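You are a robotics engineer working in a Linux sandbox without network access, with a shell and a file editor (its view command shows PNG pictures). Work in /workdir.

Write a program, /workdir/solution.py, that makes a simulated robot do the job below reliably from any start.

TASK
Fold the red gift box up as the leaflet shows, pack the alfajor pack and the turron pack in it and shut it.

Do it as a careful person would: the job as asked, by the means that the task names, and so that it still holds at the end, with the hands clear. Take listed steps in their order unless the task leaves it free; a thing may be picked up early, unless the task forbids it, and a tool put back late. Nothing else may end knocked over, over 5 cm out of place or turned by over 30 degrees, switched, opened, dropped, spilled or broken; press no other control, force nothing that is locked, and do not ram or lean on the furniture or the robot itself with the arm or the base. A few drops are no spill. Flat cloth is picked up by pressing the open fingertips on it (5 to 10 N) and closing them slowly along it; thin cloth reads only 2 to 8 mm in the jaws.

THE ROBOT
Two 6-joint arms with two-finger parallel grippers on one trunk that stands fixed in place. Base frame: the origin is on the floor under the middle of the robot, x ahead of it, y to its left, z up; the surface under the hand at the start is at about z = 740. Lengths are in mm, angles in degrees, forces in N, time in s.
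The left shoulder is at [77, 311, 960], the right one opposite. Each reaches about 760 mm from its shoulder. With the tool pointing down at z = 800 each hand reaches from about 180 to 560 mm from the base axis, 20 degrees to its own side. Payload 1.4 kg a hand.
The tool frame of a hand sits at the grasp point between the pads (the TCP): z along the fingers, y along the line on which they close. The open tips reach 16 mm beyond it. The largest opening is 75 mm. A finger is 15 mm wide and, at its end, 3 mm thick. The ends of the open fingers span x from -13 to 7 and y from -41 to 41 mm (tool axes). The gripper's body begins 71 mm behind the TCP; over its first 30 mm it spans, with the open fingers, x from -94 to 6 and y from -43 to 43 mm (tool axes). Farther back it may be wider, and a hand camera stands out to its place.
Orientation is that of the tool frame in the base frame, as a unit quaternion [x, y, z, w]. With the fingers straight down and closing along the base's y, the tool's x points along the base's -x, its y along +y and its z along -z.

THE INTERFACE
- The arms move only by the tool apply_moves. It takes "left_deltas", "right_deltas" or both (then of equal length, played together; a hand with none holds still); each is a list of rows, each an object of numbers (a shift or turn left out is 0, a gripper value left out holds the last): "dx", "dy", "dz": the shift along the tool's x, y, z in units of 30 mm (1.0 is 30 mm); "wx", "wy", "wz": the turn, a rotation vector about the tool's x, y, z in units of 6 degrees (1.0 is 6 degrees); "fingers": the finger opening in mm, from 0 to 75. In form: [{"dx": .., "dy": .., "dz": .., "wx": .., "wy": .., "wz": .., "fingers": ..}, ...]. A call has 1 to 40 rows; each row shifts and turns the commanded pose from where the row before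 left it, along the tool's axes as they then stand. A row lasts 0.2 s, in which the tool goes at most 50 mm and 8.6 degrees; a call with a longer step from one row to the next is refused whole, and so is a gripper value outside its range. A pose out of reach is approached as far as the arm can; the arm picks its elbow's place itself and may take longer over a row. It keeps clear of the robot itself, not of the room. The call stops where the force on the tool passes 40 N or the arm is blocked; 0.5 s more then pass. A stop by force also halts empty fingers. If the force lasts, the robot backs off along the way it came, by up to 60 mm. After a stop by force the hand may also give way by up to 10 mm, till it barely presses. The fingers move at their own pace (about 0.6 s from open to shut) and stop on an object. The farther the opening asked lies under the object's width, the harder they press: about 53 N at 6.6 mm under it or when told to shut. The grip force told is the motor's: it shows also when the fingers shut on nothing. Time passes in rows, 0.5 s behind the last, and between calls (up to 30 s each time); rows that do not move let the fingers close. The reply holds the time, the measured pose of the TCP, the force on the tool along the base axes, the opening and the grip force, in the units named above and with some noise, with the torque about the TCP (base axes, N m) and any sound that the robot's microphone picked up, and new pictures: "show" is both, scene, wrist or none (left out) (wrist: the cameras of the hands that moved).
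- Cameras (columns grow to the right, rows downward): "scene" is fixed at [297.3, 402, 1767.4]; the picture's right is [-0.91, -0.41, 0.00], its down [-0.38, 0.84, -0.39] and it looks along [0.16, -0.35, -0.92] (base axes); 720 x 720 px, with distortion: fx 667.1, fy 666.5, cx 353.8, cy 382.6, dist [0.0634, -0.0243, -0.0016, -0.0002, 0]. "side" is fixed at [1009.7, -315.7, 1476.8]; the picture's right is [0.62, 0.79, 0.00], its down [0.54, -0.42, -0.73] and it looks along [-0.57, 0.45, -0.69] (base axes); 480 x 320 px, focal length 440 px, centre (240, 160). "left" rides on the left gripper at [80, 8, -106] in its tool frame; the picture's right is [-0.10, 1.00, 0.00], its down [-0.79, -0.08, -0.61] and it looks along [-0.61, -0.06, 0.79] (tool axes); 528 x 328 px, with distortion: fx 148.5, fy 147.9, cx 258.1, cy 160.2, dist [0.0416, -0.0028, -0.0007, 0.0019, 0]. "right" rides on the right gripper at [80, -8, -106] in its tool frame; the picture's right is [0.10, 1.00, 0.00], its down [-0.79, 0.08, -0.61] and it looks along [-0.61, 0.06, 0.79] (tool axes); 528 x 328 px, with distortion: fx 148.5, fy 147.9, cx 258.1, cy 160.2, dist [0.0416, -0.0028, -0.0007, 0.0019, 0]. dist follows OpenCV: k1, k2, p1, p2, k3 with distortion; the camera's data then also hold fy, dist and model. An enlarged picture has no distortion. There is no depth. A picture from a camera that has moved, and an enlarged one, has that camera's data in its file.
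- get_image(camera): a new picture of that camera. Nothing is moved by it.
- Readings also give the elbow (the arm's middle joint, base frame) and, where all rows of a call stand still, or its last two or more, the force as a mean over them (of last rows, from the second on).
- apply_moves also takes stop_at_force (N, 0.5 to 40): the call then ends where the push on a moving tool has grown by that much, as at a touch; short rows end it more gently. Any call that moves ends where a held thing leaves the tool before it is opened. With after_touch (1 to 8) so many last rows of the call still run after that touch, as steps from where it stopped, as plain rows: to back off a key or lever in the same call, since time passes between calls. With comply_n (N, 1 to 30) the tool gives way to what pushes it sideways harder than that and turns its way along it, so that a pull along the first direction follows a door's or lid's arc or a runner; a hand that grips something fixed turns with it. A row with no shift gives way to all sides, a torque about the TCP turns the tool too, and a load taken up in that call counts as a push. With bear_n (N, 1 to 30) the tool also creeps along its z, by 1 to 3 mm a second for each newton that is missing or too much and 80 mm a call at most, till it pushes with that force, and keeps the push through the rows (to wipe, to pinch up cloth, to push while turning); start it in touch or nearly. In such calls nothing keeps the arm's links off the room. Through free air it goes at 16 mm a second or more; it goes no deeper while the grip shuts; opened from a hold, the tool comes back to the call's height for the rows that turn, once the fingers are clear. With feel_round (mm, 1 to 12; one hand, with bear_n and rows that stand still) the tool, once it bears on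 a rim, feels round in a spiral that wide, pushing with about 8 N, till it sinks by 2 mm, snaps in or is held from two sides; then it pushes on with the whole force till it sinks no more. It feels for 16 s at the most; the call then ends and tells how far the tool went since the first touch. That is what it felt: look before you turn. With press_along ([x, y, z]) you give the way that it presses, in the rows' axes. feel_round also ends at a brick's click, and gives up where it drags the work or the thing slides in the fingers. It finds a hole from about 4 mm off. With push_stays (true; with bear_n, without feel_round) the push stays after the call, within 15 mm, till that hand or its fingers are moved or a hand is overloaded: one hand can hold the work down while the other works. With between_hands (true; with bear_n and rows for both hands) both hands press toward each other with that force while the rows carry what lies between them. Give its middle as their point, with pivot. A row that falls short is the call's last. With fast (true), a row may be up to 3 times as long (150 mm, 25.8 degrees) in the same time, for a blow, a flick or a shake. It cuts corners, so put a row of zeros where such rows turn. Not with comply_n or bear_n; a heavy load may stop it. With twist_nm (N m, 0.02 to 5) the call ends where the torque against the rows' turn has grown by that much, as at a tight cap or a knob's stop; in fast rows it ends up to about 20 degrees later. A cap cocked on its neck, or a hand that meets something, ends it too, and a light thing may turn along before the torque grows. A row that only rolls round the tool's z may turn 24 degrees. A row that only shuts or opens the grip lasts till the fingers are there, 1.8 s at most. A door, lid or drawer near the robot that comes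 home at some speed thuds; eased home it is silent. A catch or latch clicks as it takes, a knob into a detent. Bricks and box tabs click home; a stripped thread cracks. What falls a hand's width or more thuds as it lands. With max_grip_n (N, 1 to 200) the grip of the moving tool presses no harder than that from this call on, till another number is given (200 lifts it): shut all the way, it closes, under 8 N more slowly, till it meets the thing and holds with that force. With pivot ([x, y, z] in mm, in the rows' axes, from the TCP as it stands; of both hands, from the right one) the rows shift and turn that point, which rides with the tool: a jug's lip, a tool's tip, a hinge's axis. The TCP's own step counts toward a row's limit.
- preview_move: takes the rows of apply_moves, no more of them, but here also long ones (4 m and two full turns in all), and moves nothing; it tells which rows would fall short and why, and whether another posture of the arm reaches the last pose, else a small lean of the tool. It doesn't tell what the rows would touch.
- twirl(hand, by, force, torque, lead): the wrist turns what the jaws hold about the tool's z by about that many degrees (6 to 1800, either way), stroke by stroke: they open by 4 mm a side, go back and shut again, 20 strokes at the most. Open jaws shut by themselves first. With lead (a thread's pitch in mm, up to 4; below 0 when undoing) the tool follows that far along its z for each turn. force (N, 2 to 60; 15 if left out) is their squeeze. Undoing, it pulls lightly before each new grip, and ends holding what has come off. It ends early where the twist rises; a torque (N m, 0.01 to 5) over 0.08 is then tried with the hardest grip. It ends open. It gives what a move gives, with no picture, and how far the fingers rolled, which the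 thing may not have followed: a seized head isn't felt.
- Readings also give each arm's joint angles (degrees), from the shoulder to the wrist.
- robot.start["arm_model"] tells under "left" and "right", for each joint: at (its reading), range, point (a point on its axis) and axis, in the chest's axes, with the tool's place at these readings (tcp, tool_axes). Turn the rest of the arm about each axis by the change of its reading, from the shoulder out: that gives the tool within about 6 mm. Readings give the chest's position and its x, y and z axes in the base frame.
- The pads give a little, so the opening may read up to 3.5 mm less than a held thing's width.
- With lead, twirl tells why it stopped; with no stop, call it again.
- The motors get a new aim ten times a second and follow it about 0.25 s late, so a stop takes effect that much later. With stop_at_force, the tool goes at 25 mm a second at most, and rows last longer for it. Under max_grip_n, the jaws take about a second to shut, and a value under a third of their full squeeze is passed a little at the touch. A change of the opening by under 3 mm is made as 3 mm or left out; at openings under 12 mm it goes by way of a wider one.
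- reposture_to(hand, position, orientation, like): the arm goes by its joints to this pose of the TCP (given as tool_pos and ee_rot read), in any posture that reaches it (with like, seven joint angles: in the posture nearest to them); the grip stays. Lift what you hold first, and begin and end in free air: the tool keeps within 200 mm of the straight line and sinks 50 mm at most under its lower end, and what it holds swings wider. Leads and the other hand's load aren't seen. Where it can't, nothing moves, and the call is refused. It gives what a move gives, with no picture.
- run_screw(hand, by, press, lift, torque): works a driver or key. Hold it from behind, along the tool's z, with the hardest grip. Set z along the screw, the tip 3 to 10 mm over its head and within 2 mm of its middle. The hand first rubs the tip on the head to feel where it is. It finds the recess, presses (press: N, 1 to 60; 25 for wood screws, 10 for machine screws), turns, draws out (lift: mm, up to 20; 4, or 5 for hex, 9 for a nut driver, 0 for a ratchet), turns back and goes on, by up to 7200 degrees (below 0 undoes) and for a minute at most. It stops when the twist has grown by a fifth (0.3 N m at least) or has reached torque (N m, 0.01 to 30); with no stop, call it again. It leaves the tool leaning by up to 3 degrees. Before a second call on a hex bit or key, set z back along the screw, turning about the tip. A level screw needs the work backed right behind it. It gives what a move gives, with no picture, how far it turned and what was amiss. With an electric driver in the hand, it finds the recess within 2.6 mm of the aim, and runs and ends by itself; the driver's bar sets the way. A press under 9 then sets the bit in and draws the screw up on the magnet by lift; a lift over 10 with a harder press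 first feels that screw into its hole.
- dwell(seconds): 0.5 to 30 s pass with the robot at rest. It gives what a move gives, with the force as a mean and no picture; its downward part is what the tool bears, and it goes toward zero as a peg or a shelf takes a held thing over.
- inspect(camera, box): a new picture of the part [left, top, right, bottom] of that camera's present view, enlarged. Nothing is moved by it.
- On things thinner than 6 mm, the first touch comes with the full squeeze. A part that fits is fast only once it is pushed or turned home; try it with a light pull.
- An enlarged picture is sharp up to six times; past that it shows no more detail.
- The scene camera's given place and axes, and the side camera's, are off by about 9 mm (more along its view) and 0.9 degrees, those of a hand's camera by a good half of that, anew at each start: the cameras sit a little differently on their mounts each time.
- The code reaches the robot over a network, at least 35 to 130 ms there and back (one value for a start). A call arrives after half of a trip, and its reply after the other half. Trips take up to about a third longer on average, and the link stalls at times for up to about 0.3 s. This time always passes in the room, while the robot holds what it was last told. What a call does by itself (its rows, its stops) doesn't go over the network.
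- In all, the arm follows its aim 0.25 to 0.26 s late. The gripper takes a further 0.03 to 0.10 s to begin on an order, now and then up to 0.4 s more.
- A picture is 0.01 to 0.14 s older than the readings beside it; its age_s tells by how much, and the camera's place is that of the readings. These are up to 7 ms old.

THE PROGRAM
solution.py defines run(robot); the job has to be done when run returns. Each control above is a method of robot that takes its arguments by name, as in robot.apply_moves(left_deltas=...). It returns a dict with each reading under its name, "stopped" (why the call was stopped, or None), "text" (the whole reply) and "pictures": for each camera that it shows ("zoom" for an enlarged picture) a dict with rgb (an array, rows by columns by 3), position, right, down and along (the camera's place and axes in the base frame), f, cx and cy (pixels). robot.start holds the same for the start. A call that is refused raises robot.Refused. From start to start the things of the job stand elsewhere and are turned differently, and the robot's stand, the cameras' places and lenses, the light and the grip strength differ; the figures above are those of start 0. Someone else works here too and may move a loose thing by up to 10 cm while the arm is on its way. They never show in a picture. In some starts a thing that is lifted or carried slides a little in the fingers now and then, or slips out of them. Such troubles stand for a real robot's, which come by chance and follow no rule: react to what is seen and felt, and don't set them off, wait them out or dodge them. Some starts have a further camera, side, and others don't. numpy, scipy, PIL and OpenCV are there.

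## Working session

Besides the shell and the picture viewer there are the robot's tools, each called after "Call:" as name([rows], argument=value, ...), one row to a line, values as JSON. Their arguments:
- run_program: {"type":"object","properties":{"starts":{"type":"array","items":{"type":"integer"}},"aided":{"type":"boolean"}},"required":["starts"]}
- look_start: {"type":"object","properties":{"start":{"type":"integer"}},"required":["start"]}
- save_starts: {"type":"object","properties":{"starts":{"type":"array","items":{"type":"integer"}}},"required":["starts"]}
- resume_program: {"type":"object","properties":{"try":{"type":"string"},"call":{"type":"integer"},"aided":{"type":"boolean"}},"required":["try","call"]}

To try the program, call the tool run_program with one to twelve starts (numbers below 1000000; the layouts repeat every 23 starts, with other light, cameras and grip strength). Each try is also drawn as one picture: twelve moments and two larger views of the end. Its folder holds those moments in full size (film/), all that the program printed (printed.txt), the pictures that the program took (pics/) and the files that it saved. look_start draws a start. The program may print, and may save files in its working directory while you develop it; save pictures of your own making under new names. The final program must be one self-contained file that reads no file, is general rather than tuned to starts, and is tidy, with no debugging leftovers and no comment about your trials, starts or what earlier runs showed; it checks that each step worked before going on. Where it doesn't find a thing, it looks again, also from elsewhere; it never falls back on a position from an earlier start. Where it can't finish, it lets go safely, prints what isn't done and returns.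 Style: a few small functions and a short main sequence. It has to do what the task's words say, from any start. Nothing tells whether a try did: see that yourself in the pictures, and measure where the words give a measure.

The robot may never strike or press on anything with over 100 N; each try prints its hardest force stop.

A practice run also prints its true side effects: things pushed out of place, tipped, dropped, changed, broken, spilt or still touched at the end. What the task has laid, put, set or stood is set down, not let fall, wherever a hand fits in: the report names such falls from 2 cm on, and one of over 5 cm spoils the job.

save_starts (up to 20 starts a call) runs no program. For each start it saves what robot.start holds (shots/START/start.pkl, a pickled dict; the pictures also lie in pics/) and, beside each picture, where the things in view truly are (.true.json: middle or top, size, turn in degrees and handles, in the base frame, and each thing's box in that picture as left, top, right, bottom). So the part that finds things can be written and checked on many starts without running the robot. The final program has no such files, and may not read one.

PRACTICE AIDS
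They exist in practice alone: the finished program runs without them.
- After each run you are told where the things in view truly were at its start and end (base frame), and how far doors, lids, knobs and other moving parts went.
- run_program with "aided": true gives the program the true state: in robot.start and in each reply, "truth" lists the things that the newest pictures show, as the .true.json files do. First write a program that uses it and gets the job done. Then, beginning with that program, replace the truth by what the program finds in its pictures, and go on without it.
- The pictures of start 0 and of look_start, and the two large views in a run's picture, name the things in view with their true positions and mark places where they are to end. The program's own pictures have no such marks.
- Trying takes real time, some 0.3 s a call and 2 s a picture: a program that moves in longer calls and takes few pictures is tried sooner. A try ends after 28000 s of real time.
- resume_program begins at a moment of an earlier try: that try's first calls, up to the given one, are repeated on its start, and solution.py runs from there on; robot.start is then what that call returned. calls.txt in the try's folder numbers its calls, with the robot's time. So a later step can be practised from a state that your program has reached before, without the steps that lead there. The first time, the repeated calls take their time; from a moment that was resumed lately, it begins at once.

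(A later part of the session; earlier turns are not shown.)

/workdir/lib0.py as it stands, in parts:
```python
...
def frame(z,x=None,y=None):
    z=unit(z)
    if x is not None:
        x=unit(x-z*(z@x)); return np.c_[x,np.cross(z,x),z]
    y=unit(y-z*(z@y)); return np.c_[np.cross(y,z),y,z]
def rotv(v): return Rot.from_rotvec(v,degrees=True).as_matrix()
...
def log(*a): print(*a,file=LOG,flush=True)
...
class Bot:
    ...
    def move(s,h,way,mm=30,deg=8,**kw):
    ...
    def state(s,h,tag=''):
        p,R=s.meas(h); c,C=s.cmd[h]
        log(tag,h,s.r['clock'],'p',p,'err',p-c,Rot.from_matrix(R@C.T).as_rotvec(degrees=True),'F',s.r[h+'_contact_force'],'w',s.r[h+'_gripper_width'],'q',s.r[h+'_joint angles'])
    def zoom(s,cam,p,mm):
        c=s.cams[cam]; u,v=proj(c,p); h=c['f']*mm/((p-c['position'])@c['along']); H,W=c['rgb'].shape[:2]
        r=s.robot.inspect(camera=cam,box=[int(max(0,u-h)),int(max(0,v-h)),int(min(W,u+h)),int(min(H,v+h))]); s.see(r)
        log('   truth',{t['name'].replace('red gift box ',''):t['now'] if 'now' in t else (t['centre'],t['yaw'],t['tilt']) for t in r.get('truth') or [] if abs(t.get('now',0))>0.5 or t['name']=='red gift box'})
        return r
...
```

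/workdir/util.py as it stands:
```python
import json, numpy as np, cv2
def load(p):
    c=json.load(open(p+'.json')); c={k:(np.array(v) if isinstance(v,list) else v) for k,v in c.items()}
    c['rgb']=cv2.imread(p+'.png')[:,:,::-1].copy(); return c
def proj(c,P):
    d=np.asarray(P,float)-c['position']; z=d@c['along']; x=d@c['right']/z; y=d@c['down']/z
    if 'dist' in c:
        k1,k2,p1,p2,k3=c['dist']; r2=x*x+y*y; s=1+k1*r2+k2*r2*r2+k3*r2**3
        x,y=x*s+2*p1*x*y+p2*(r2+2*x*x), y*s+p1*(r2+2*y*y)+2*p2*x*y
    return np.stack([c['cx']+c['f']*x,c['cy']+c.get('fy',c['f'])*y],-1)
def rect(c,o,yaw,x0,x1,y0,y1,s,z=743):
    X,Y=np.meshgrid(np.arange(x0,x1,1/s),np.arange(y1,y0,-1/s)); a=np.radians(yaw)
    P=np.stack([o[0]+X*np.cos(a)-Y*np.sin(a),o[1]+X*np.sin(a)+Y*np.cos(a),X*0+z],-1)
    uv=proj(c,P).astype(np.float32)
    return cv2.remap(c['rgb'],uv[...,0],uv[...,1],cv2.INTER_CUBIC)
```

View /workdir/runs/016_start41/film.png

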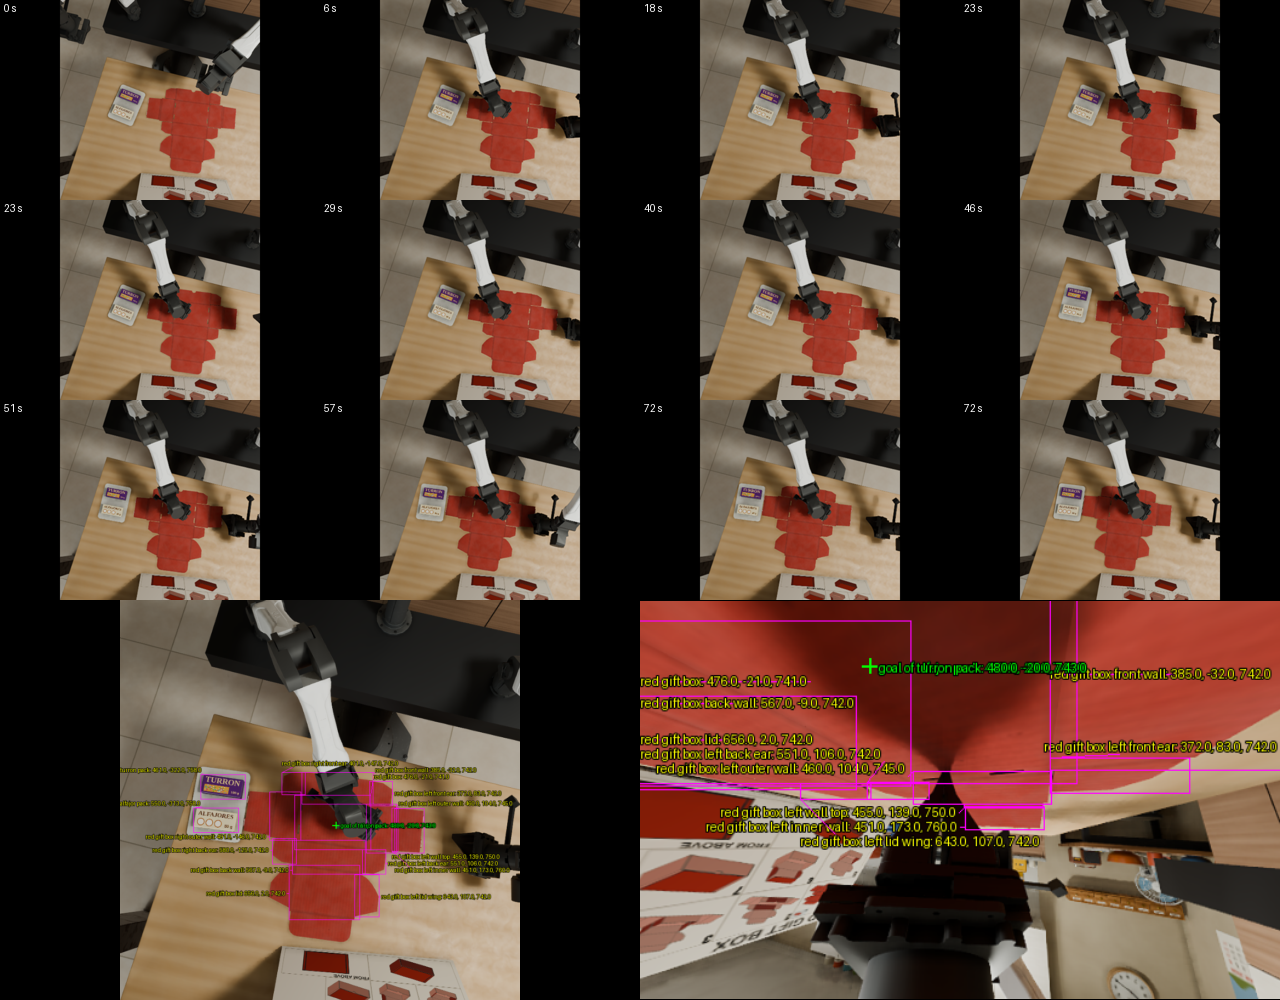

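```bash
cd /workdir && sed -n 20,34p runs/016_start41/calls.txt | tr '\n' ';'
cat > exp.py <<'EOF'
def geo(o,B):
    X,Y,Z=B.T; w=40
    n,h,L,side,s=(-X,93,137,0*X,-Y)
    Rl=frame(-Z-.9*n,x=s)
    pt=np.array((1,0,16))
    at=lambda r,z,R=Rl,pt=pt: o+n*r+side+Z*z-R@pt
    return n,h,L,w,Rl,at
def run(robot):
    b=Bot(robot); o,B=np.array([461,115,740.]),rotv([0,0,-83]); X,Y,Z=B.T
    b.cams=pickle.loads(pickle.dumps(b.robot.get_image(camera='scene')['pictures']))
    n,h,L,w,Rl,at=geo(o,B); dz=4
    H,A=('right','left')
    def st(tag=''): b.state(A,tag)
    def look(): log(b.r['clock']); b.zoom('scene',o+n*h,150)
    b.move(A,[(at(h+L+30,dz+25),Rl)],mm=20); look()
    b.move(A,[(at(h+L+30,dz+8),Rl,0),(at(h+L+25,dz+8),Rl,0)],mm=5); look()
    for a,hh,wait in ((45,35,0),(70,45,0),(70,45,8),(90,50,0),(120,45,0),(140,32,0),(140,32,8)):
        if a==45: b.move(A,[(at(h+115,dz+8),Rl),(at(h+85,dz+14),Rl)],mm=15)
        else: b.move(A,[(at(h+52*np.cos(t),dz+52*np.sin(t)),Rl) for t in np.radians(np.arange(30,a-10,15))],mm=20)
        b.move(A,[(at(h+2+hh/np.tan(np.radians(a)),dz+hh),Rl)],mm=10); st(a); look()
        if wait: b.r=robot.dwell(seconds=wait); look()
        b.move(A,[(at(h+52*np.cos(t),dz+52*np.sin(t)),Rl) for t in np.radians(np.arange(a-15,25,-15))]+[(at(h+75,dz+8),Rl)],mm=20); look()
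    b.r=robot.dwell(seconds=8); look()
EOF
cat lib0.py exp.py > solution.py
```

```text
20 23.4 s get_image;21 25.2 s apply_moves;22 28.3 s apply_moves;23 29.0 s apply_moves;24 30.8 s apply_moves;25 33.0 s apply_moves;26 33.0 s inspect;27 35.2 s apply_moves;28 35.2 s inspect;29 36.6 s apply_moves;30 36.6 s inspect;31 38.8 s apply_moves;32 38.9 s inspect;33 40.1 s apply_moves;34 40.2 s inspect;
```

Call:
resume_program(try="016_start41", call=32, aided=true)

```text
start 41: the program ran to its end; ended at 101 s after 46 calls; force stops 0; side effects: sweet box is still touched; picture: runs/017_start41/film.png
truly, at the start (base frame, mm): red gift box middle [455.0, 107.0, 741.0], turned -83.0 degrees; alfajor pack middle [542.0, -236.0, 758.0], turned 83.0 degrees; red gift box inside top [459.0, 107.0, 743.0], turned -83.0 degrees; turron pack middle [453.0, -224.0, 758.0], turned 83.0 degrees; red gift box front wall middle [364.0, 95.0, 741.0], turned to 0.0 degrees (shut 90.0, open 0.0); red gift box left front ear middle [351.0, 211.0, 741.0], turned to -0.0 degrees (shut 90.0, open 0.0); red gift box left outer wall middle [439.0, 232.0, 741.0], turned to -0.0 degrees (shut 90.0, open 0.0); red gift box right front ear middle [380.0, -20.0, 741.0], turned to -0.0 degrees (shut 90.0, open 0.0); red gift box left wall top middle [434.0, 267.0, 741.0], turned to 0.0 degrees (shut 90.0, open 0.0); red gift box left inner wall middle [430.0, 302.0, 741.0], turned to 0.0 degrees (shut 90.0, open 0.0); red gift box right outer wall middle [470.0, -18.0, 741.0], turned to -0.0 degrees (shut 90.0, open 0.0); red gift box back wall middle [546.0, 118.0, 741.0], turned to -0.0 degrees (shut 90.0, open 0.0); red gift box left back ear middle [530.0, 233.0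, 741.0], turned to 0.0 degrees (shut 90.0, open 0.0); red gift box right wall top middle [475.0, -54.0, 741.0], turned to 0.0 degrees (shut 90.0, open 0.0); red gift box right inner wall middle [479.0, -89.0, 741.0], turned to 0.0 degrees (shut 90.0, open 0.0); red gift box right back ear middle [559.0, 3.0, 741.0], turned to 0.0 degrees (shut 90.0, open 0.0)
truly, at the end (base frame, mm): red gift box middle [462.0, 116.0, 741.0], turned -83.0 degrees; alfajor pack middle [542.0, -236.0, 758.0], turned 83.0 degrees; red gift box inside top [466.0, 116.0, 743.0], turned -83.0 degrees; turron pack middle [453.0, -224.0, 758.0], turned 83.0 degrees; red gift box right outer wall middle [478.0, -9.0, 741.0], turned to 0.0 degrees (shut 90.0, open 0.0); red gift box left outer wall middle [450.0, 213.0, 774.0], turned to 82.7 degrees (shut 90.0, open 0.0); red gift box left wall top middle [450.0, 217.0, 810.0], turned to 8.7 degrees (shut 90.0, open 0.0); red gift box right wall top middle [483.0, -45.0, 742.0], turned to -0.0 degrees (shut 90.0, open 0.0); red gift box right back ear middle [566.0, 12.0, 742.0], turned to 0.0 degrees (shut 90.0, open 0.0); red gift box right front ear middle [387.0, -11.0, 742.0], turned to 0.0 degrees (shut 90.0, open 0.0); red gift box left back ear middle [537.0, 242.0, 742.0], turned to 0.0 degrees (shut 90.0, open 0.0); red gift box left front ear middle [358.0, 220.0, 742.0], turned to 0.0 degrees (shut 90.0, open 0.0); red gift box left inner wall middle [450.0, 215.0, 845.0], turned to 1.1 degrees (shut 90.0, open 0.0); red gift box back wall middle [553.0, 127.0, 741.0], turned to 0.0 degrees (shut 90.0, open 0.0); red gift box front wall middle [372.0, 104.0, 741.0], turned to 0.0 degrees (shut 90.0, open 0.0); red gift box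 right inner wall middle [487.0, -80.0, 742.0], turned to -0.0 degrees (shut 90.0, open 0.0)
truly, parts that move: red gift box front wall turns from 90 (shut) to 0 (open) degrees: 0 at the start, 0 to 0.1 on the way, 0 at the end; red gift box left front ear turns from 90 (shut) to 0 (open) degrees: -0 at the start, -0 to -0 on the way, 0 at the end; red gift box left outer wall turns from 90 (shut) to 0 (open) degrees: -0 at the start, -0 to 140.3 on the way, 82.7 at the end; red gift box right front ear turns from 90 (shut) to 0 (open) degrees: -0 at the start, -0 to -0 on the way, 0 at the end; red gift box left wall top turns from 90 (shut) to 0 (open) degrees: 0 at the start, -2 to 27.6 on the way, 8.7 at the end; red gift box left inner wall turns from 90 (shut) to 0 (open) degrees: 0 at the start, -7 to 8.5 on the way, 1.1 at the end; red gift box right outer wall turns from 90 (shut) to 0 (open) degrees: -0 at the start, -0 to -0 on the way, 0 at the end; red gift box back wall turns from 90 (shut) to 0 (open) degrees: -0 at the start, -0 to -0 on the way, 0 at the end
```

```bash
cd /workdir; cut -c1-220 runs/017_start41/log.txt | sed 's/ q \[.*//; s/red gift box/box/; s/ err.*F/ F/' | paste -sd' ' | sed 's/}/}\n/g'
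```

```text
39.9    truth {'box': ([461.0, 115.0, 741.0], -83.0, 0), 'left inner wall': -1.0, 'left wall top': 9.3, 'left outer wall': 15.1}
 41.7    truth {'box': ([461.0, 115.0, 741.0], -83.0, 0), 'left inner wall': -1.0, 'left wall top': 9.3, 'left outer wall': 15.1}
 45 left 45.5 p [444.4 257.2 793.6] F [-2.0, 6.7, 6.3] w 0.0 45.5    truth {'box': ([461.0, 115.0, 741.0], -83.0, 0), 'left wall top': 16.8, 'left inner wall': 3.6, 'left outer wall': 49.5}
 46.7    truth {'box': ([461.0, 115.0, 741.0], -83.0, 0), 'left wall top': 22.0, 'left inner wall': 6.3, 'left outer wall': 28.1}
 70 left 49.1 p [446.9 237.3 804.7] F [-1.6, 5.2, 7.1] w 0.0 49.1    truth {'box': ([462.0, 115.0, 741.0], -83.0, 0), 'left wall top': 1.9, 'left outer wall': 71.6, 'left inner wall': -5.5}
 50.7    truth {'box': ([462.0, 115.0, 741.0], -83.0, 0), 'left wall top': 20.3, 'left inner wall': 5.5, 'left outer wall': 30.3}
 70 left 53.0 p [446.8 234.9 805.9] F [-0.4, 5.0, 7.2] w 0.0 53.0    truth {'box': ([462.0, 115.0, 741.0], -83.0, 0), 'left wall top': -1.1, 'left outer wall': 74.6, 'left inner wall': -7.0}
 61.6    truth {'box': ([462.0, 115.0, 741.0], -83.0, 0), 'left wall top': -2.0, 'left outer wall': 75.4, 'left inner wall': -7.0}
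 63.3    truth {'box': ([462.0, 115.0, 741.0], -83.0, 0), 'left wall top': 17.4, 'left inner wall': 6.1, 'left outer wall': 31.2}
 90 left 65.9 p [448.4 219.1 805.2] F [1.4, 2.7, 0.1] w 0.0 65.9    truth {'box': ([462.0, 115.0, 741.0], -83.0, 0), 'left wall top': 5.2, 'left outer wall': 92.2, 'left inner wall': -0.9}
 67.7    truth {'box': ([462.0, 115.0, 741.0], -83.0, 0), 'left wall top': 18.1, 'left inner wall': 6.5, 'left outer wall': 32.4}
 120 left 70.7 p [450.8 193.8 802.5] F [0.5, 0.3, 1.8] w 0.0 70.7    truth {'box': ([462.0, 115.0, 741.0], -83.0, 0), 'left wall top': 8.9, 'left outer wall': 120.2, 'left inner wall': 1.2}
 72.9    truth {'box': ([462.0, 115.0, 741.0], -83.0, 0), 'left wall top': 8.9, 'left outer wall': 57.7, 'left inner wall': 1.2}
 140 left 76.1 p [453.3 181.5 790.3] F [-1.0, 1.3, 2.8] w 0.0 76.1    truth {'box': ([462.0, 115.0, 741.0], -83.0, 0), 'left outer wall': 139.4, 'left wall top': 8.8, 'left inner wall': 1.2}
 78.5    truth {'box': ([462.0, 116.0, 741.0], -83.0, 0), 'left outer wall': 68.7, 'left wall top': 8.8, 'left inner wall': 1.2}
 140 left 81.7 p [453.3 181.3 789.5] F [0.4, 3.2, 4.5] w 0.0 81.7    truth {'box': ([462.0, 116.0, 741.0], -83.0, 0), 'left outer wall': 140.0, 'left wall top': 8.7, 'left inner wall': 1.1}
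 90.3    truth {'box': ([462.0, 116.0, 741.0], -83.0, 0), 'left outer wall': 140.3, 'left wall top': 8.7, 'left inner wall': 1.1}
 92.7    truth {'box': ([462.0, 116.0, 741.0], -83.0, 0), 'left outer wall': 82.7, 'left wall top': 8.7, 'left inner wall': 1.1}
 101.3    truth {'box': ([462.0, 116.0, 741.0], -83.0, 0), 'left outer wall': 82.7, 'left wall top': 8.7, 'left inner wall': 1.1}
```

```bash
cd /workdir
tail -2 runs/017_start41/calls.txt
cat > exp.py <<'EOF'
def geo(o,B):
    X,Y,Z=B.T; w=40
    n,h,L,side,s=(-X,93,137,0*X,-Y)
    Rl=frame(-Z-.9*n,x=s)
    pt=np.array((1,0,16))
    at=lambda r,z,R=Rl,pt=pt: o+n*r+side+Z*z-R@pt
    return n,h,L,w,Rl,at
def run(robot):
    b=Bot(robot); o,B=np.array([461,115,740.]),rotv([0,0,-83]); X,Y,Z=B.T
    b.cams=pickle.loads(pickle.dumps(b.robot.get_image(camera='scene')['pictures']))
    n,h,L,w,Rl,at=geo(o,B); dz=4
    H,A=('right','left')
    def st(tag=''): b.state(A,tag)
    def look(): log(b.r['clock']); b.zoom('scene',o+n*h,150)
    for a,hh,wait in ((140,32,8),(140,32,16),(140,32,30),(160,17,0),(175,5,0)):
        b.move(A,[(at(h+52*np.cos(t),dz+52*np.sin(t)),Rl) for t in np.radians(np.arange(75,a-10,15))],mm=20)
        b.move(A,[(at(h+2+hh/np.tan(np.radians(a)),dz+hh),Rl)],mm=10); st(a); look()
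        if wait: b.r=robot.dwell(seconds=wait); look()
        b.move(A,[(at(h+52*np.cos(t),dz+52*np.sin(t)),Rl) for t in np.radians(np.arange(a-15,55,-15))],mm=20); look()
    b.move(A,[(at(h+20,170),Rl),(at(h-70,170),Rl),(at(h-70,90),Rl)],mm=40); look()
EOF
cat lib0.py exp.py > solution.py
```

```text
77 101.3 s dwell
78 101.4 s inspect
```

Call:
resume_program(try="017_start41", call=76, aided=true)

```text
start 41: the program ran to its end; ended at 173 s after 34 calls; force stops 1, the hardest at 42 N; side effects: sweet box is still touched; sweet box left inner is still touched; picture: runs/018_start41/film.png
truly, at the start (base frame, mm): red gift box middle [455.0, 107.0, 741.0], turned -83.0 degrees; alfajor pack middle [542.0, -236.0, 758.0], turned 83.0 degrees; red gift box inside top [459.0, 107.0, 743.0], turned -83.0 degrees; turron pack middle [453.0, -224.0, 758.0], turned 83.0 degrees; red gift box front wall middle [364.0, 95.0, 741.0], turned to 0.0 degrees (shut 90.0, open 0.0); red gift box left front ear middle [351.0, 211.0, 741.0], turned to -0.0 degrees (shut 90.0, open 0.0); red gift box left outer wall middle [439.0, 232.0, 741.0], turned to -0.0 degrees (shut 90.0, open 0.0); red gift box right front ear middle [380.0, -20.0, 741.0], turned to -0.0 degrees (shut 90.0, open 0.0); red gift box left wall top middle [434.0, 267.0, 741.0], turned to 0.0 degrees (shut 90.0, open 0.0); red gift box left inner wall middle [430.0, 302.0, 741.0], turned to 0.0 degrees (shut 90.0, open 0.0); red gift box right outer wall middle [470.0, -18.0, 741.0], turned to -0.0 degrees (shut 90.0, open 0.0); red gift box back wall middle [546.0, 118.0, 741.0], turned to -0.0 degrees (shut 90.0, open 0.0); red gift box left back ear middle [530.0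, 233.0, 741.0], turned to 0.0 degrees (shut 90.0, open 0.0); red gift box right wall top middle [475.0, -54.0, 741.0], turned to 0.0 degrees (shut 90.0, open 0.0); red gift box right inner wall middle [479.0, -89.0, 741.0], turned to 0.0 degrees (shut 90.0, open 0.0); red gift box right back ear middle [559.0, 3.0, 741.0], turned to 0.0 degrees (shut 90.0, open 0.0)
truly, at the end (base frame, mm): red gift box middle [463.0, 105.0, 742.0], turned -81.0 degrees; alfajor pack middle [542.0, -236.0, 758.0], turned 83.0 degrees; red gift box inside top [467.0, 106.0, 743.0], turned -81.0 degrees; turron pack middle [453.0, -224.0, 758.0], turned 83.0 degrees; red gift box right outer wall middle [483.0, -19.0, 742.0], turned to 0.0 degrees (shut 90.0, open 0.0); red gift box left inner wall middle [445.0, 219.0, 834.0], turned to 14.5 degrees (shut 90.0, open 0.0); red gift box left wall top middle [444.0, 230.0, 801.0], turned to 35.6 degrees (shut 90.0, open 0.0); red gift box left outer wall middle [446.0, 214.0, 770.0], turned to 59.1 degrees (shut 90.0, open 0.0); red gift box back wall middle [554.0, 119.0, 741.0], turned to 0.0 degrees (shut 90.0, open 0.0); red gift box right back ear middle [570.0, 4.0, 742.0], turned to 0.1 degrees (shut 90.0, open 0.0); red gift box right wall top middle [488.0, -55.0, 742.0], turned to 0.0 degrees (shut 90.0, open 0.0); red gift box front wall middle [373.0, 91.0, 742.0], turned to 0.0 degrees (shut 90.0, open 0.0); red gift box right front ear middle [392.0, -24.0, 742.0], turned to 0.1 degrees (shut 90.0, open 0.0); red gift box right inner wall middle [494.0, -90.0, 742.0], turned to -0.0 degrees (shut 90.0, open 0.0); red gift box left back ear middle [534.0, 234.0, 742.0], turned to 0.1 degrees (shut 90.0, open 0.0); red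 gift box left front ear middle [356.0, 206.0, 742.0], turned to 0.1 degrees (shut 90.0, open 0.0)
truly, parts that move: red gift box front wall turns from 90 (shut) to 0 (open) degrees: 0 at the start, 0 to 0.1 on the way, 0 at the end; red gift box left front ear turns from 90 (shut) to 0 (open) degrees: -0 at the start, -0 to 0.1 on the way, 0.1 at the end; red gift box left outer wall turns from 90 (shut) to 0 (open) degrees: -0 at the start, -0 to 142.6 on the way, 59.1 at the end; red gift box right front ear turns from 90 (shut) to 0 (open) degrees: -0 at the start, -0 to 0.1 on the way, 0.1 at the end; red gift box left wall top turns from 90 (shut) to 0 (open) degrees: 0 at the start, -2 to 35.6 on the way, 35.6 at the end; red gift box left inner wall turns from 90 (shut) to 0 (open) degrees: 0 at the start, -7 to 14.5 on the way, 14.5 at the end; red gift box right outer wall turns from 90 (shut) to 0 (open) degrees: -0 at the start, -0 to -0 on the way, 0 at the end; red gift box back wall turns from 90 (shut) to 0 (open) degrees: -0 at the start, -0 to -0 on the way, 0 at the end
```

```bash
cd /workdir; cut -c1-220 runs/018_start41/log.txt | sed 's/ q \[.*//; s/red gift box/box/; s/ err.*F/ F/' | paste -sd' ' | sed 's/}/}\n/g'
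```

```text
140 left 95.7 p [453.9 183.3 790.4] F [-0.9, 0.6, 2.6] w 0.0 95.7    truth {'box': ([462.0, 116.0, 741.0], -83.0, 0), 'left outer wall': 138.8, 'left wall top': 8.7, 'left inner wall': 1.1}
 104.3    truth {'box': ([462.0, 116.0, 741.0], -83.0, 0), 'left outer wall': 139.1, 'left wall top': 8.7, 'left inner wall': 1.1}
 106.0    truth {'box': ([462.0, 116.0, 741.0], -83.0, 0), 'left wall top': 8.7, 'left outer wall': 82.7, 'left inner wall': 1.1}
 140 left 108.3 p [453.5 182.5 789.8] F [-0.8, 1.8, 2.9] w 0.0 108.3    truth {'box': ([462.0, 116.0, 741.0], -83.0, 0), 'left outer wall': 139.2, 'left wall top': 8.6, 'left inner wall': 1.1}
 125.0    truth {'box': ([463.0, 116.0, 741.0], -83.0, 0), 'left outer wall': 139.4, 'left wall top': 8.6, 'left inner wall': 1.1}
 126.6    truth {'box': ([463.0, 116.0, 741.0], -83.0, 0), 'left wall top': 8.6, 'left outer wall': 82.7, 'left inner wall': 1.1}
 140 left 128.9 p [453.7 182.5 789. ] F [-0.8, 2.9, 4.0] w 0.0 128.9    truth {'box': ([463.0, 116.0, 741.0], -83.0, 0), 'left outer wall': 140.0, 'left wall top': 8.6, 'left inner wall': 1.1}
 159.6    truth {'box': ([463.0, 116.0, 741.0], -83.0, 0), 'left outer wall': 140.2, 'left wall top': 8.6, 'left inner wall': 1.0}
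 161.2    truth {'box': ([463.0, 116.0, 741.0], -83.0, 0), 'left wall top': 8.6, 'left outer wall': 83.2, 'left inner wall': 1.0}
 160 left 163.9 p [454.2 177.7 786. ] F [-2.1, 16.0, 22.2] w 0.0 163.9    truth {'box': ([463.0, 116.0, 741.0], -83.0, 0), 'left outer wall': 142.5, 'left wall top': 8.6, 'left inner wall': 1.0}
 165.8    truth {'box': ([463.0, 116.0, 741.0], -83.0, 0), 'left wall top': 8.6, 'left outer wall': 83.9, 'left inner wall': 1.0}
 STOP left stopped in row 3 (left hand): the force on the tool passed its limit at 42 N (the readings are from after the stop); the commanded pose is now the measured one 175 left 168.8 p [450.5 171.1 790.4] F [-0.2, 0.7, 4.5] w 0.0 168.8    truth {'box': ([463.0, 105.0, 741.0], -81.0, 0), 'left outer wall': 139.0, 'left wall top': 8.3, 'left inner wall': 0.9}
 170.9    truth {'box': ([463.0, 105.0, 741.0], -81.0, 0), 'left wall top': 8.3, 'left outer wall': 84.1, 'left inner wall': 0.9}
 173.1    truth {'box': ([463.0, 105.0, 742.0], -81.0, 0), 'left inner wall': 14.5, 'left wall top': 35.6, 'left outer wall': 59.1}
```

```bash
cd /workdir
ls runs/004_start0/pics; python3 - <<'EOF'
import json,glob
for f in sorted(glob.glob('/workdir/runs/004_start0/pics/*zoom.json')):
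    c=json.load(open(f)); print(f[-14:],{k:c[k] for k in c if k in('f','cx','cy','position','width','height')})
print(json.load(open('/workdir/shots/0/pics/000_left.json')))
for t in json.load(open('/workdir/shots/0/pics/000_scene.true.json')): print({k:t[k] for k in t if k in('name','centre','size','yaw','top')})
EOF
```

```text
000_left.json
000_left.png
000_right.json
000_right.png
000_scene.json
000_scene.png
000_side.json
000_side.png
001_zoom.json
001_zoom.png
002_zoom.json
002_zoom.png
003_zoom.json
003_zoom.png
004_zoom.json
004_zoom.png
005_zoom.json
005_zoom.png
006_zoom.json
006_zoom.png
007_zoom.json
007_zoom.png
008_zoom.json
008_zoom.png
009_zoom.json
009_zoom.png
010_zoom.json
010_zoom.png
011_zoom.json
011_zoom.png
012_zoom.json
012_zoom.png
013_zoom.json
013_zoom.png
/001_zoom.json {'position': [297.3, 402.0, 1767.4], 'f': 1555.9, 'cx': 426.3, 'cy': 146.0}
/002_zoom.json {'position': [297.3, 402.0, 1767.4], 'f': 3695.1, 'cx': 1015.5, 'cy': 346.5}
/003_zoom.json {'position': [297.3, 402.0, 1767.4], 'f': 3695.1, 'cx': 463.8, 'cy': 346.5}
/004_zoom.json {'position': [297.3, 402.0, 1767.4], 'f': 3695.1, 'cx': 21.7, 'cy': 70.0}
/005_zoom.json {'position': [297.3, 402.0, 1767.4], 'f': 3702.3, 'cx': 961.1, 'cy': -207.4}
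/006_zoom.json {'position': [297.3, 402.0, 1767.4], 'f': 3699.9, 'cx': 464.0, 'cy': -207.3}
/007_zoom.json {'position': [297.3, 402.0, 1767.4], 'f': 3709.4, 'cx': 851.2, 'cy': -649.8}
/008_zoom.json {'position': [1009.7, -315.7, 1476.8], 'f': 879.2, 'cx': 220.0, 'cy': 100.0}
/009_zoom.json {'position': [1009.7, -315.7, 1476.8], 'f': 2344.5, 'cx': 533.3, 'cy': 213.3}
/010_zoom.json {'position': [1009.7, -315.7, 1476.8], 'f': 2009.6, 'cx': -57.1, 'cy': -182.9}
/011_zoom.json {'position': [260.2, 515.6, 1058.7], 'f': 241.8, 'cx': 261.6, 'cy': 65.3}
/012_zoom.json {'position': [297.3, 402.0, 1767.4], 'f': 2207.4, 'cx': -150.6, 'cy': 1150.1}
/013_zoom.json {'position': [297.3, 402.0, 1767.4], 'f': 3699.9, 'cx': 76.6, 'cy': 899.2}
{'position': [260.5, 515.4, 1058.7], 'right': [0.0943, 0.9955, 0.009], 'down': [0.7865, -0.08, 0.6124], 'along': [0.6103, -0.0506, -0.7906], 'f': 148.5, 'cx': 258.1, 'cy': 160.2, 'fy': 147.9, 'dist': [0.0416, -0.0028, -0.0007, 0.0019, 0], 'model': 'radial', 'age_s': 0.125}
{}
{}
```

```bash
cd /workdir && python3 - <<'EOF'
import json,glob,numpy as np,cv2
from util import *
T=json.load(open('/workdir/shots/0/pics/000_scene.true.json'))
print(type(T), list(T)[:5] if isinstance(T,dict) else '')
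L=T['things'] if isinstance(T,dict) and 'things' in T else T
print(str(L)[:900])
c=load('runs/004_start0/pics/001_zoom'); print(c['rgb'].shape)
im=rect(c,(480,84),8,-270,270,-160,330,2.2)
cv2.imwrite('v/a.png',im[:,:,::-1])
EOF
```

```text
<class 'dict'> ['time_s', 'things']
[{'name': 'red gift box', 'centre': [480.0, 84.0, 741.0], 'size': [186.0, 118.0, 3.0], 'yaw': 8.0, 'tilt': 0, 'foot_top_z': [740.0, 743.0], 'box': [252, 364, 386, 462]}, {'name': 'alfajor pack', 'centre': [490.0, -194.0, 758.0], 'size': [105.0, 48.0, 20.0], 'yaw': 90.0, 'tilt': 0, 'foot_top_z': [748.0, 768.0], 'box': [358, 237, 407, 300]}, {'name': 'red gift box inside', 'top': [479.0, 88.0, 743.0], 'size': [142.0, 91.0], 'yaw': 8.0}, {'name': 'turron pack', 'centre': [400.0, -194.0, 758.0], 'size': [105.0, 48.0, 20.0], 'yaw': 90.0, 'tilt': 0, 'foot_top_z': [748.0, 768.0], 'box': [406, 256, 455, 319]}, {'name': 'sweets board', 'centre': [445.0, -194.0, 744.0], 'size': [140.0, 190.0, 8.0], 'yaw': 90.0, 'tilt': 0, 'foot_top_z': [740.0, 748.0], 'box': [342, 233, 469, 333]}, {'name': 'red gift box tuck flap', 'centre': [443.0, 349.0, 741.0], 'handles': [[440.0, 370.0, 741.0]], 'moves': 'turn
(720, 720, 3)
```

View /workdir/v/a.png

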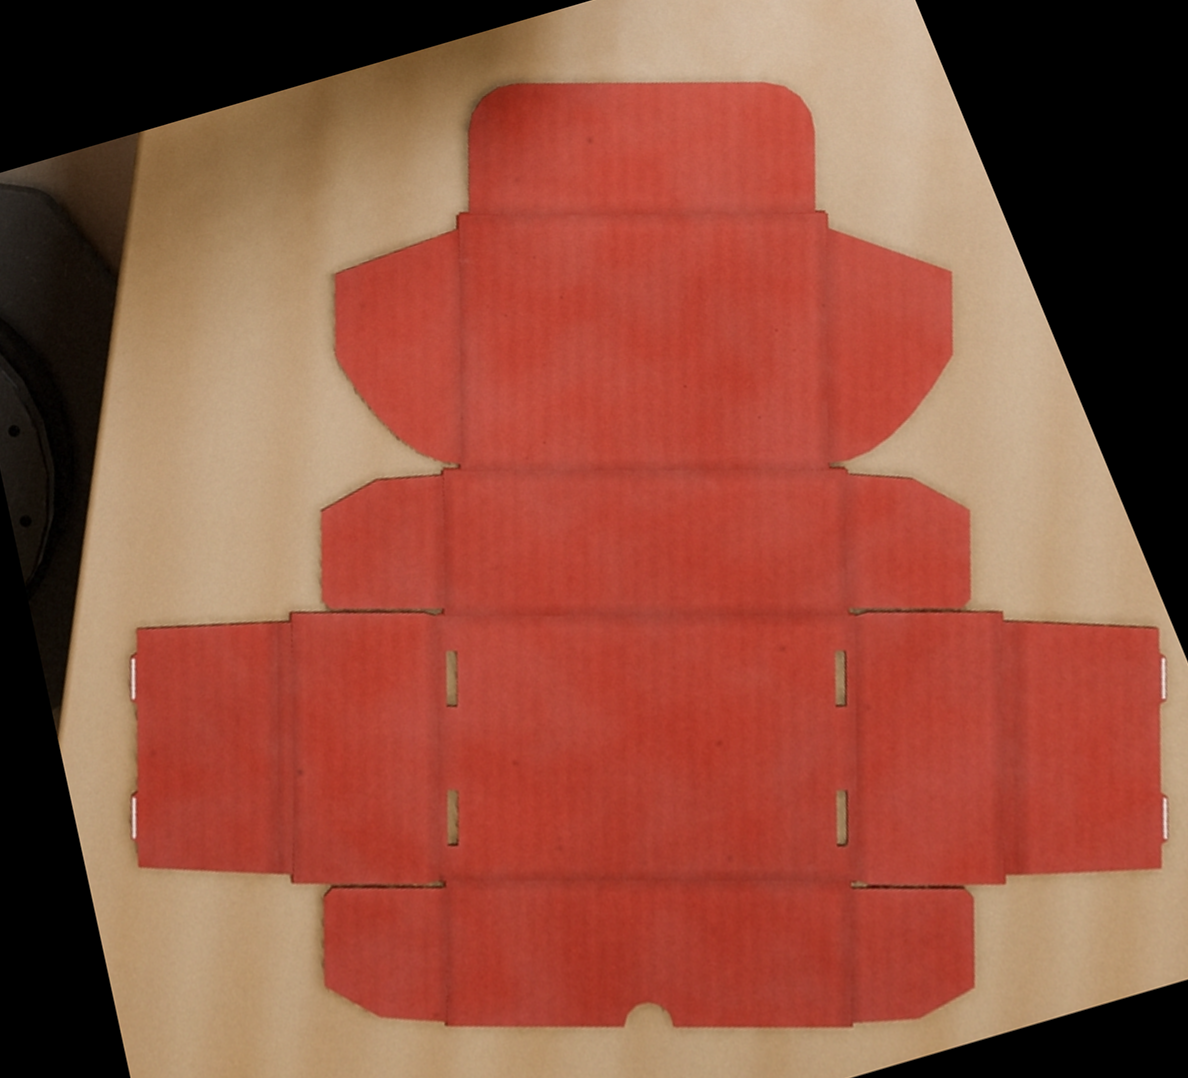

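```bash
cd /workdir && cat > vis.py <<'EOF'
import numpy as np, cv2
from scipy.spatial.transform import Rotation as Rot
from scipy.optimize import least_squares
from scipy.ndimage import map_coordinates
from scipy.signal import fftconvolve
TABLE=740.; CARD=3.
def rotv(v): return Rot.from_rotvec(v,degrees=True).as_matrix()
def pose(p=(0,0,0),R=np.eye(3)):
    T=np.eye(4); T[:3,:3]=R; T[:3,3]=p; return T
def nudge(x): return pose(x[:3],rotv(x[3:6]))
def place(T,P): return np.asarray(P,float)@T[:3,:3].T+T[:3,3]
def flat(x,y,yaw): return pose((x,y,TABLE),rotv([0,0,yaw]))
def campose(c): return pose(c['position'],np.array([c['right'],c['down'],c['along']]).T)
def project(c,T,P):
    d=(np.asarray(P,float)-T[:3,3])@T[:3,:3]; z=np.maximum(d[...,2],1); x=d[...,0]/z; y=d[...,1]/z
    k1,k2,p1,p2,k3=c.get('dist',[0]*5); r2=np.minimum(x*x+y*y,6); s=1+k1*r2+k2*r2**2+k3*r2**3
    x,y=x*s+2*p1*x*y+p2*(r2+2*x*x),y*s+p1*(r2+2*y*y)+2*p2*x*y
    return np.stack([c['cx']+c['f']*x,c['cy']+c.get('fy',c['f'])*y],-1)
HALF=[(11,-125.3),(91.7,-125.3),(91.7,-123.4),(121.5,-121.2),(146.2,-107),(146.2,-65.4),(144,-63.3),(144,-61),(160.4,-61),(160.4,-57),(230.3,-53.5),
      (230.3,53.5),(160.4,57),(160.4,61),(144,61),(144,63.3),(146.2,65.4),(146.2,107),(121.5,121.2),(91.7,123.4),(91.7,125.3),(84,127),(97,131.5),(110.5,139.6),(124.5,155.4),
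      (138.8,178),(138.8,214),(83.3,233.5),(83.3,241),(78,241),(78,278),(75,289),(67,296.5),(55,299)]
OUT=np.array(HALF+[(-x,y) for x,y in HALF[::-1]]+[(-8,-117.5),(0,-114.3),(8,-117.5)])
def redness(rgb):
    a=cv2.GaussianBlur(rgb.astype(np.float32),(0,0),.6)
    return (a[...,0]-a[...,1])/(a[...,0]+a[...,1]+20)
def sample(img,uv): return map_coordinates(img,[uv[...,1],uv[...,0]],order=1,cval=np.nan)
def rim(poly,step=4):
    P,N,I=[],[],[]
    for i,(a,b) in enumerate(zip(poly,np.roll(poly,-1,0))):
        L=np.linalg.norm(b-a); t=(b-a)/L
        for s in np.arange(3,L-2.9,step): P.append(a+t*s); N.append((t[1],-t[0])); I.append(i)
    return np.array(P),np.array(N),np.array(I)
def edges(c,T,P,D,N,reach):
    uv=project(c,T,P); t=project(c,T,P+D)-uv; n=np.c_[t[:,1],-t[:,0]]; n/=np.linalg.norm(n,axis=1)[:,None]+1e-9
    n*=np.sign(((project(c,T,P+N)-uv)*n).sum(1))[:,None]
    s=np.arange(-reach-3,reach+3.1,.5); g=uv[:,None]+s[:,None]*n[:,None]
    v=sample(c['red'],g); lum=sample(c['warm'],g)
    drop=np.nan_to_num(v[:,:-8]-v[:,8:])*(v[:,:-8]>.25)*(v[:,8:]<.25)*(lum[:,8:]>.06)
    k=drop.argmax(1); i=np.arange(len(P)); ok=drop[i,k]>.15
    w=np.maximum(np.nan_to_num(v[:,:-1]-v[:,1:])[i[:,None],k[:,None]+np.arange(8)],0)**2+1e-9
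    at=s[k]+.25+.5*(w@np.arange(8))/w.sum(1)
    return uv+n*at[:,None],n,ok
def prep(c):
    a=c['rgb'].astype(np.float32); c['red']=redness(c['rgb']); c['warm']=(a[...,0]-a[...,2])/(a[...,0]+a[...,2]+20); return c
def fit_camera(c,T,poly=OUT,reaches=(14,7,3,2)):
    """T: camera in the blank's frame"""
    P,N,I=rim(poly); z=np.zeros((len(P),1)); P=np.c_[P,z+CARD]; D=np.c_[-N[:,1],N[:,0],z]; N=np.c_[N,z]; T0=T; x=np.zeros(6)
    for reach in reaches:
        e,n,ok=edges(c,T,P,D,N,reach)
        if ok.sum()<30: return T,0,9,None
        f=lambda x:((project(c,T0@nudge(x),P[ok])-e[ok])*n[ok]).sum(1)
        r=least_squares(lambda x:np.r_[f(x),x/[30,30,30,6,6,6]],x,loss='cauchy',f_scale=reach/5); x=r.x; T=T0@nudge(x)
    res=f(x); good=abs(res)<1
    mm=res/((project(c,T,P[ok]+N[ok])-project(c,T,P[ok]))*n[ok]).sum(1)
    return T,good.sum(),res[good].std(),(I[ok][good],P[ok][good],-mm[good],r.jac[:-6])
def find_blank(c,T):
    s=4; X,Y=np.meshgrid(np.arange(0,1000,s),np.arange(-400,700,s)); red=np.nan_to_num(sample(c['red'],project(c,T,np.stack([X,Y,X*0+TABLE],-1))))
    ev=np.where(red>.28,1.,np.where(red>.03,-1.,0)); best=(-1e9,)
    for yaw in range(0,360,4):
        m=np.zeros((161,161),np.uint8); cv2.fillPoly(m,[np.int32(OUT@rotv([0,0,yaw])[:2,:2].T/s+80.5)],1)
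        sc=fftconvolve(ev,m[::-1,::-1].astype(float),'same'); k=np.unravel_index(sc.argmax(),sc.shape)
        best=max(best,(sc[k]/m.sum(),X[k],Y[k],yaw))
    return best
EOF
cat > t1.py <<'EOF'
import pickle,json,time
from vis import *
np.set_printoptions(precision=1,suppress=True,linewidth=200)
acc={}
for N in list(range(23))+[41,64]:
    s=pickle.load(open(f'shots/{N}/start.pkl','rb')); tr=[t for t in json.load(open(f'shots/{N}/pics/000_scene.true.json'))['things'] if t['name']=='red gift box']
    c=prep(s['pictures']['scene']); T=campose(c); t0=time.time(); sc,x,y,yaw=find_blank(c,T); B=flat(x,y,yaw)
    C,n,sd,ex=fit_camera(c,np.linalg.inv(B)@T); Bc=T@np.linalg.inv(C)
    print(N,round(sc,2),tr and (tr[0]['centre'],tr[0]['yaw']),(int(x),int(y),yaw),n,round(sd,2),Bc[:3,3],Rot.from_matrix(Bc[:3,:3]).as_euler('xyz',degrees=True),round(time.time()-t0,1))
    for i,p,m in zip(*ex[:3]): acc.setdefault(i,[]).append(m)
print([(tuple(OUT[i].round().astype(int).tolist()),round(float(np.median(v)),1)) for i,v in sorted(acc.items())])
EOF
python3 t1.py
```

```text
0 0.96 ([480.0, 84.0, 741.0], 8.0) (504, 76, 8) 389 0.26 [503.9  79.7 746.4] [-0.4 -1.1  8.4] 0.3
1 0.84 ([376.0, 114.0, 741.0], 145.0) (388, 116, 144) 317 0.33 [386.1 114.4 743. ] [ -0.8   0.3 145.1] 0.2
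2 0.56 ([469.0, 257.0, 741.0], -114.0) (488, 240, 244) 351 0.25 [485.9 237.1 734. ] [   1.    -0.3 -114.1] 0.2
3 0.66 ([480.0, 198.0, 741.0], -34.0) (476, 176, 328) 329 0.26 [470.8 178.9 745.3] [ -0.3  -0.1 -33.9] 0.3
4 0.97 ([465.0, 211.0, 741.0], -8.0) (464, 208, 352) 359 0.35 [458.1 215.7 751.4] [-0.1  0.5 -8.4] 0.3
5 0.62 ([436.0, 165.0, 741.0], -73.0) (420, 156, 288) 322 0.23 [425.7 158.7 715. ] [  0.4  -0.3 -73.9] 0.3
6 0.92 ([442.0, 113.0, 741.0], -122.0) (436, 100, 236) 388 0.24 [434.9  96.8 732.8] [   0.2   -0.1 -122.6] 0.3
7 0.91 ([497.0, 104.0, 741.0], -3.0) (520, 92, 356) 377 0.3 [521.7  91.8 733.4] [-0.  -1.2 -2.2] 0.3
8 0.88 ([539.0, 106.0, 741.0], 27.0) (552, 96, 28) 389 0.24 [551.3  98.6 726.9] [ 0.2 -0.2 27.4] 0.3
9 0.88 ([462.0, 107.0, 741.0], -48.0) (496, 96, 312) 372 0.23 [494.2  97.2 724.5] [  1.6  -1.  -48.1] 0.2
10 0.9 ([488.0, 144.0, 741.0], 23.0) (488, 140, 24) 389 0.21 [486.  138.1 727. ] [ 0.9 -0.1 23.1] 0.3
11 0.78 ([354.0, 145.0, 741.0], -111.0) (344, 144, 248) 355 0.29 [341.  148.8 721.5] [  -0.2   -0.6 -111.2] 0.2
12 0.9 ([461.0, 180.0, 741.0], 67.0) (464, 188, 68) 376 0.33 [468.3 189.5 722.4] [ 1.2 -1.2 67.8] 0.3
13 0.81 ([387.0, 36.0, 741.0], -50.0) (372, 44, 312) 347 0.29 [373.6  43.1 724.5] [  0.4   0.9 -49.7] 0.3
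14 0.8 ([447.0, 143.0, 741.0], -117.0) (448, 140, 244) 330 0.32 [450.7 148.5 729.2] [   0.3    0.3 -117.4] 0.3
15 0.93 ([415.0, 187.0, 741.0], -57.0) (420, 200, 304) 388 0.21 [420.5 198.9 730.2] [  0.6  -0.1 -56.4] 0.3
16 0.95 ([484.0, 112.0, 741.0], -61.0) (500, 112, 300) 390 0.21 [497.5 112.9 737.1] [  1.2  -0.1 -61. ] 0.3
17 0.45 ([345.0, 132.0, 741.0], -22.0) (336, 124, 340) 227 0.23 [348.1 128.7 718.7] [ -0.2  -0.2 -21.7] 0.3
18 0.87 ([455.0, 107.0, 741.0], -83.0) (452, 108, 276) 352 0.32 [451.6 106.4 729.8] [  0.    0.4 -82.7] 0.3
19 0.88 ([421.0, 186.0, 741.0], -58.0) (432, 172, 300) 376 0.24 [433.9 169.6 728.6] [  1.6  -0.9 -58.1] 0.3
20 0.61 ([448.0, 135.0, 741.0], -121.0) (408, 116, 240) 316 0.28 [413.1 118.8 722.8] [  -0.9   -1.5 -120.3] 0.3
21 0.45 ([572.0, 226.0, 741.0], 65.0) (580, 224, 64) 279 0.18 [584.6 224.5 722.2] [ 0.3 -0.7 63.9] 0.3
22 0.95 ([393.0, 79.0, 741.0], -51.0) (376, 108, 308) 372 0.3 [381.8 100.4 751. ] [  0.4   0.9 -50.2] 0.3
41 0.85 ([455.0, 107.0, 741.0], -83.0) (452, 96, 276) 380 0.26 [448.   97.5 718.6] [  0.3  -0.1 -83.2] 0.2
64 0.84 ([455.0, 107.0, 741.0], -83.0) (444, 104, 280) 367 0.28 [440.2 109.7 721.2] [  0.2   0.2 -81.5] 0.3
[((11, -125), -0.1), ((92, -123), -0.1), ((122, -121), -0.1), ((146, -107), -0.1), ((144, -61), -0.1), ((160, -57), 0.0), ((230, -54), 0.0), ((230, 54), -0.3), ((160, 61), -0.3), ((146, 65), -0.3), ((146, 107), -0.6), ((122, 121), -0.7), ((92, 125), -0.7), ((84, 127), -0.5), ((97, 132), -0.0), ((110, 140), -0.0), ((124, 155), 0.5), ((139, 178), -0.0), ((139, 214), 0.1), ((83, 234), 0.2), ((78, 241), -0.2), ((78, 278), -0.0), ((75, 289), -0.1), ((67, 296), 0.4), ((55, 299), 0.5), ((-55, 299), 0.6), ((-67, 296), -0.0), ((-75, 289), -0.0), ((-78, 278), -0.1), ((-83, 241), -0.1), ((-83, 234), 0.0), ((-139, 214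), 0.0), ((-139, 178), 0.6), ((-124, 155), 0.1), ((-110, 140), 0.0), ((-97, 132), -0.2), ((-84, 127), -1.0), ((-92, 123), -0.7), ((-122, 121), -0.6), ((-146, 107), -0.3), ((-144, 61), -0.4), ((-160, 57), -0.3), ((-230, 54), 0.0), ((-230, -54), -0.0), ((-160, -61), 0.0), ((-146, -65), -0.2), ((-146, -107), -0.1), ((-122, -121), -0.1), ((-92, -125), -0.1), ((-11, -125), -0.7), ((-8, -118), -0.5), ((0, -114), -0.5), ((8, -118), -0.5)]
```

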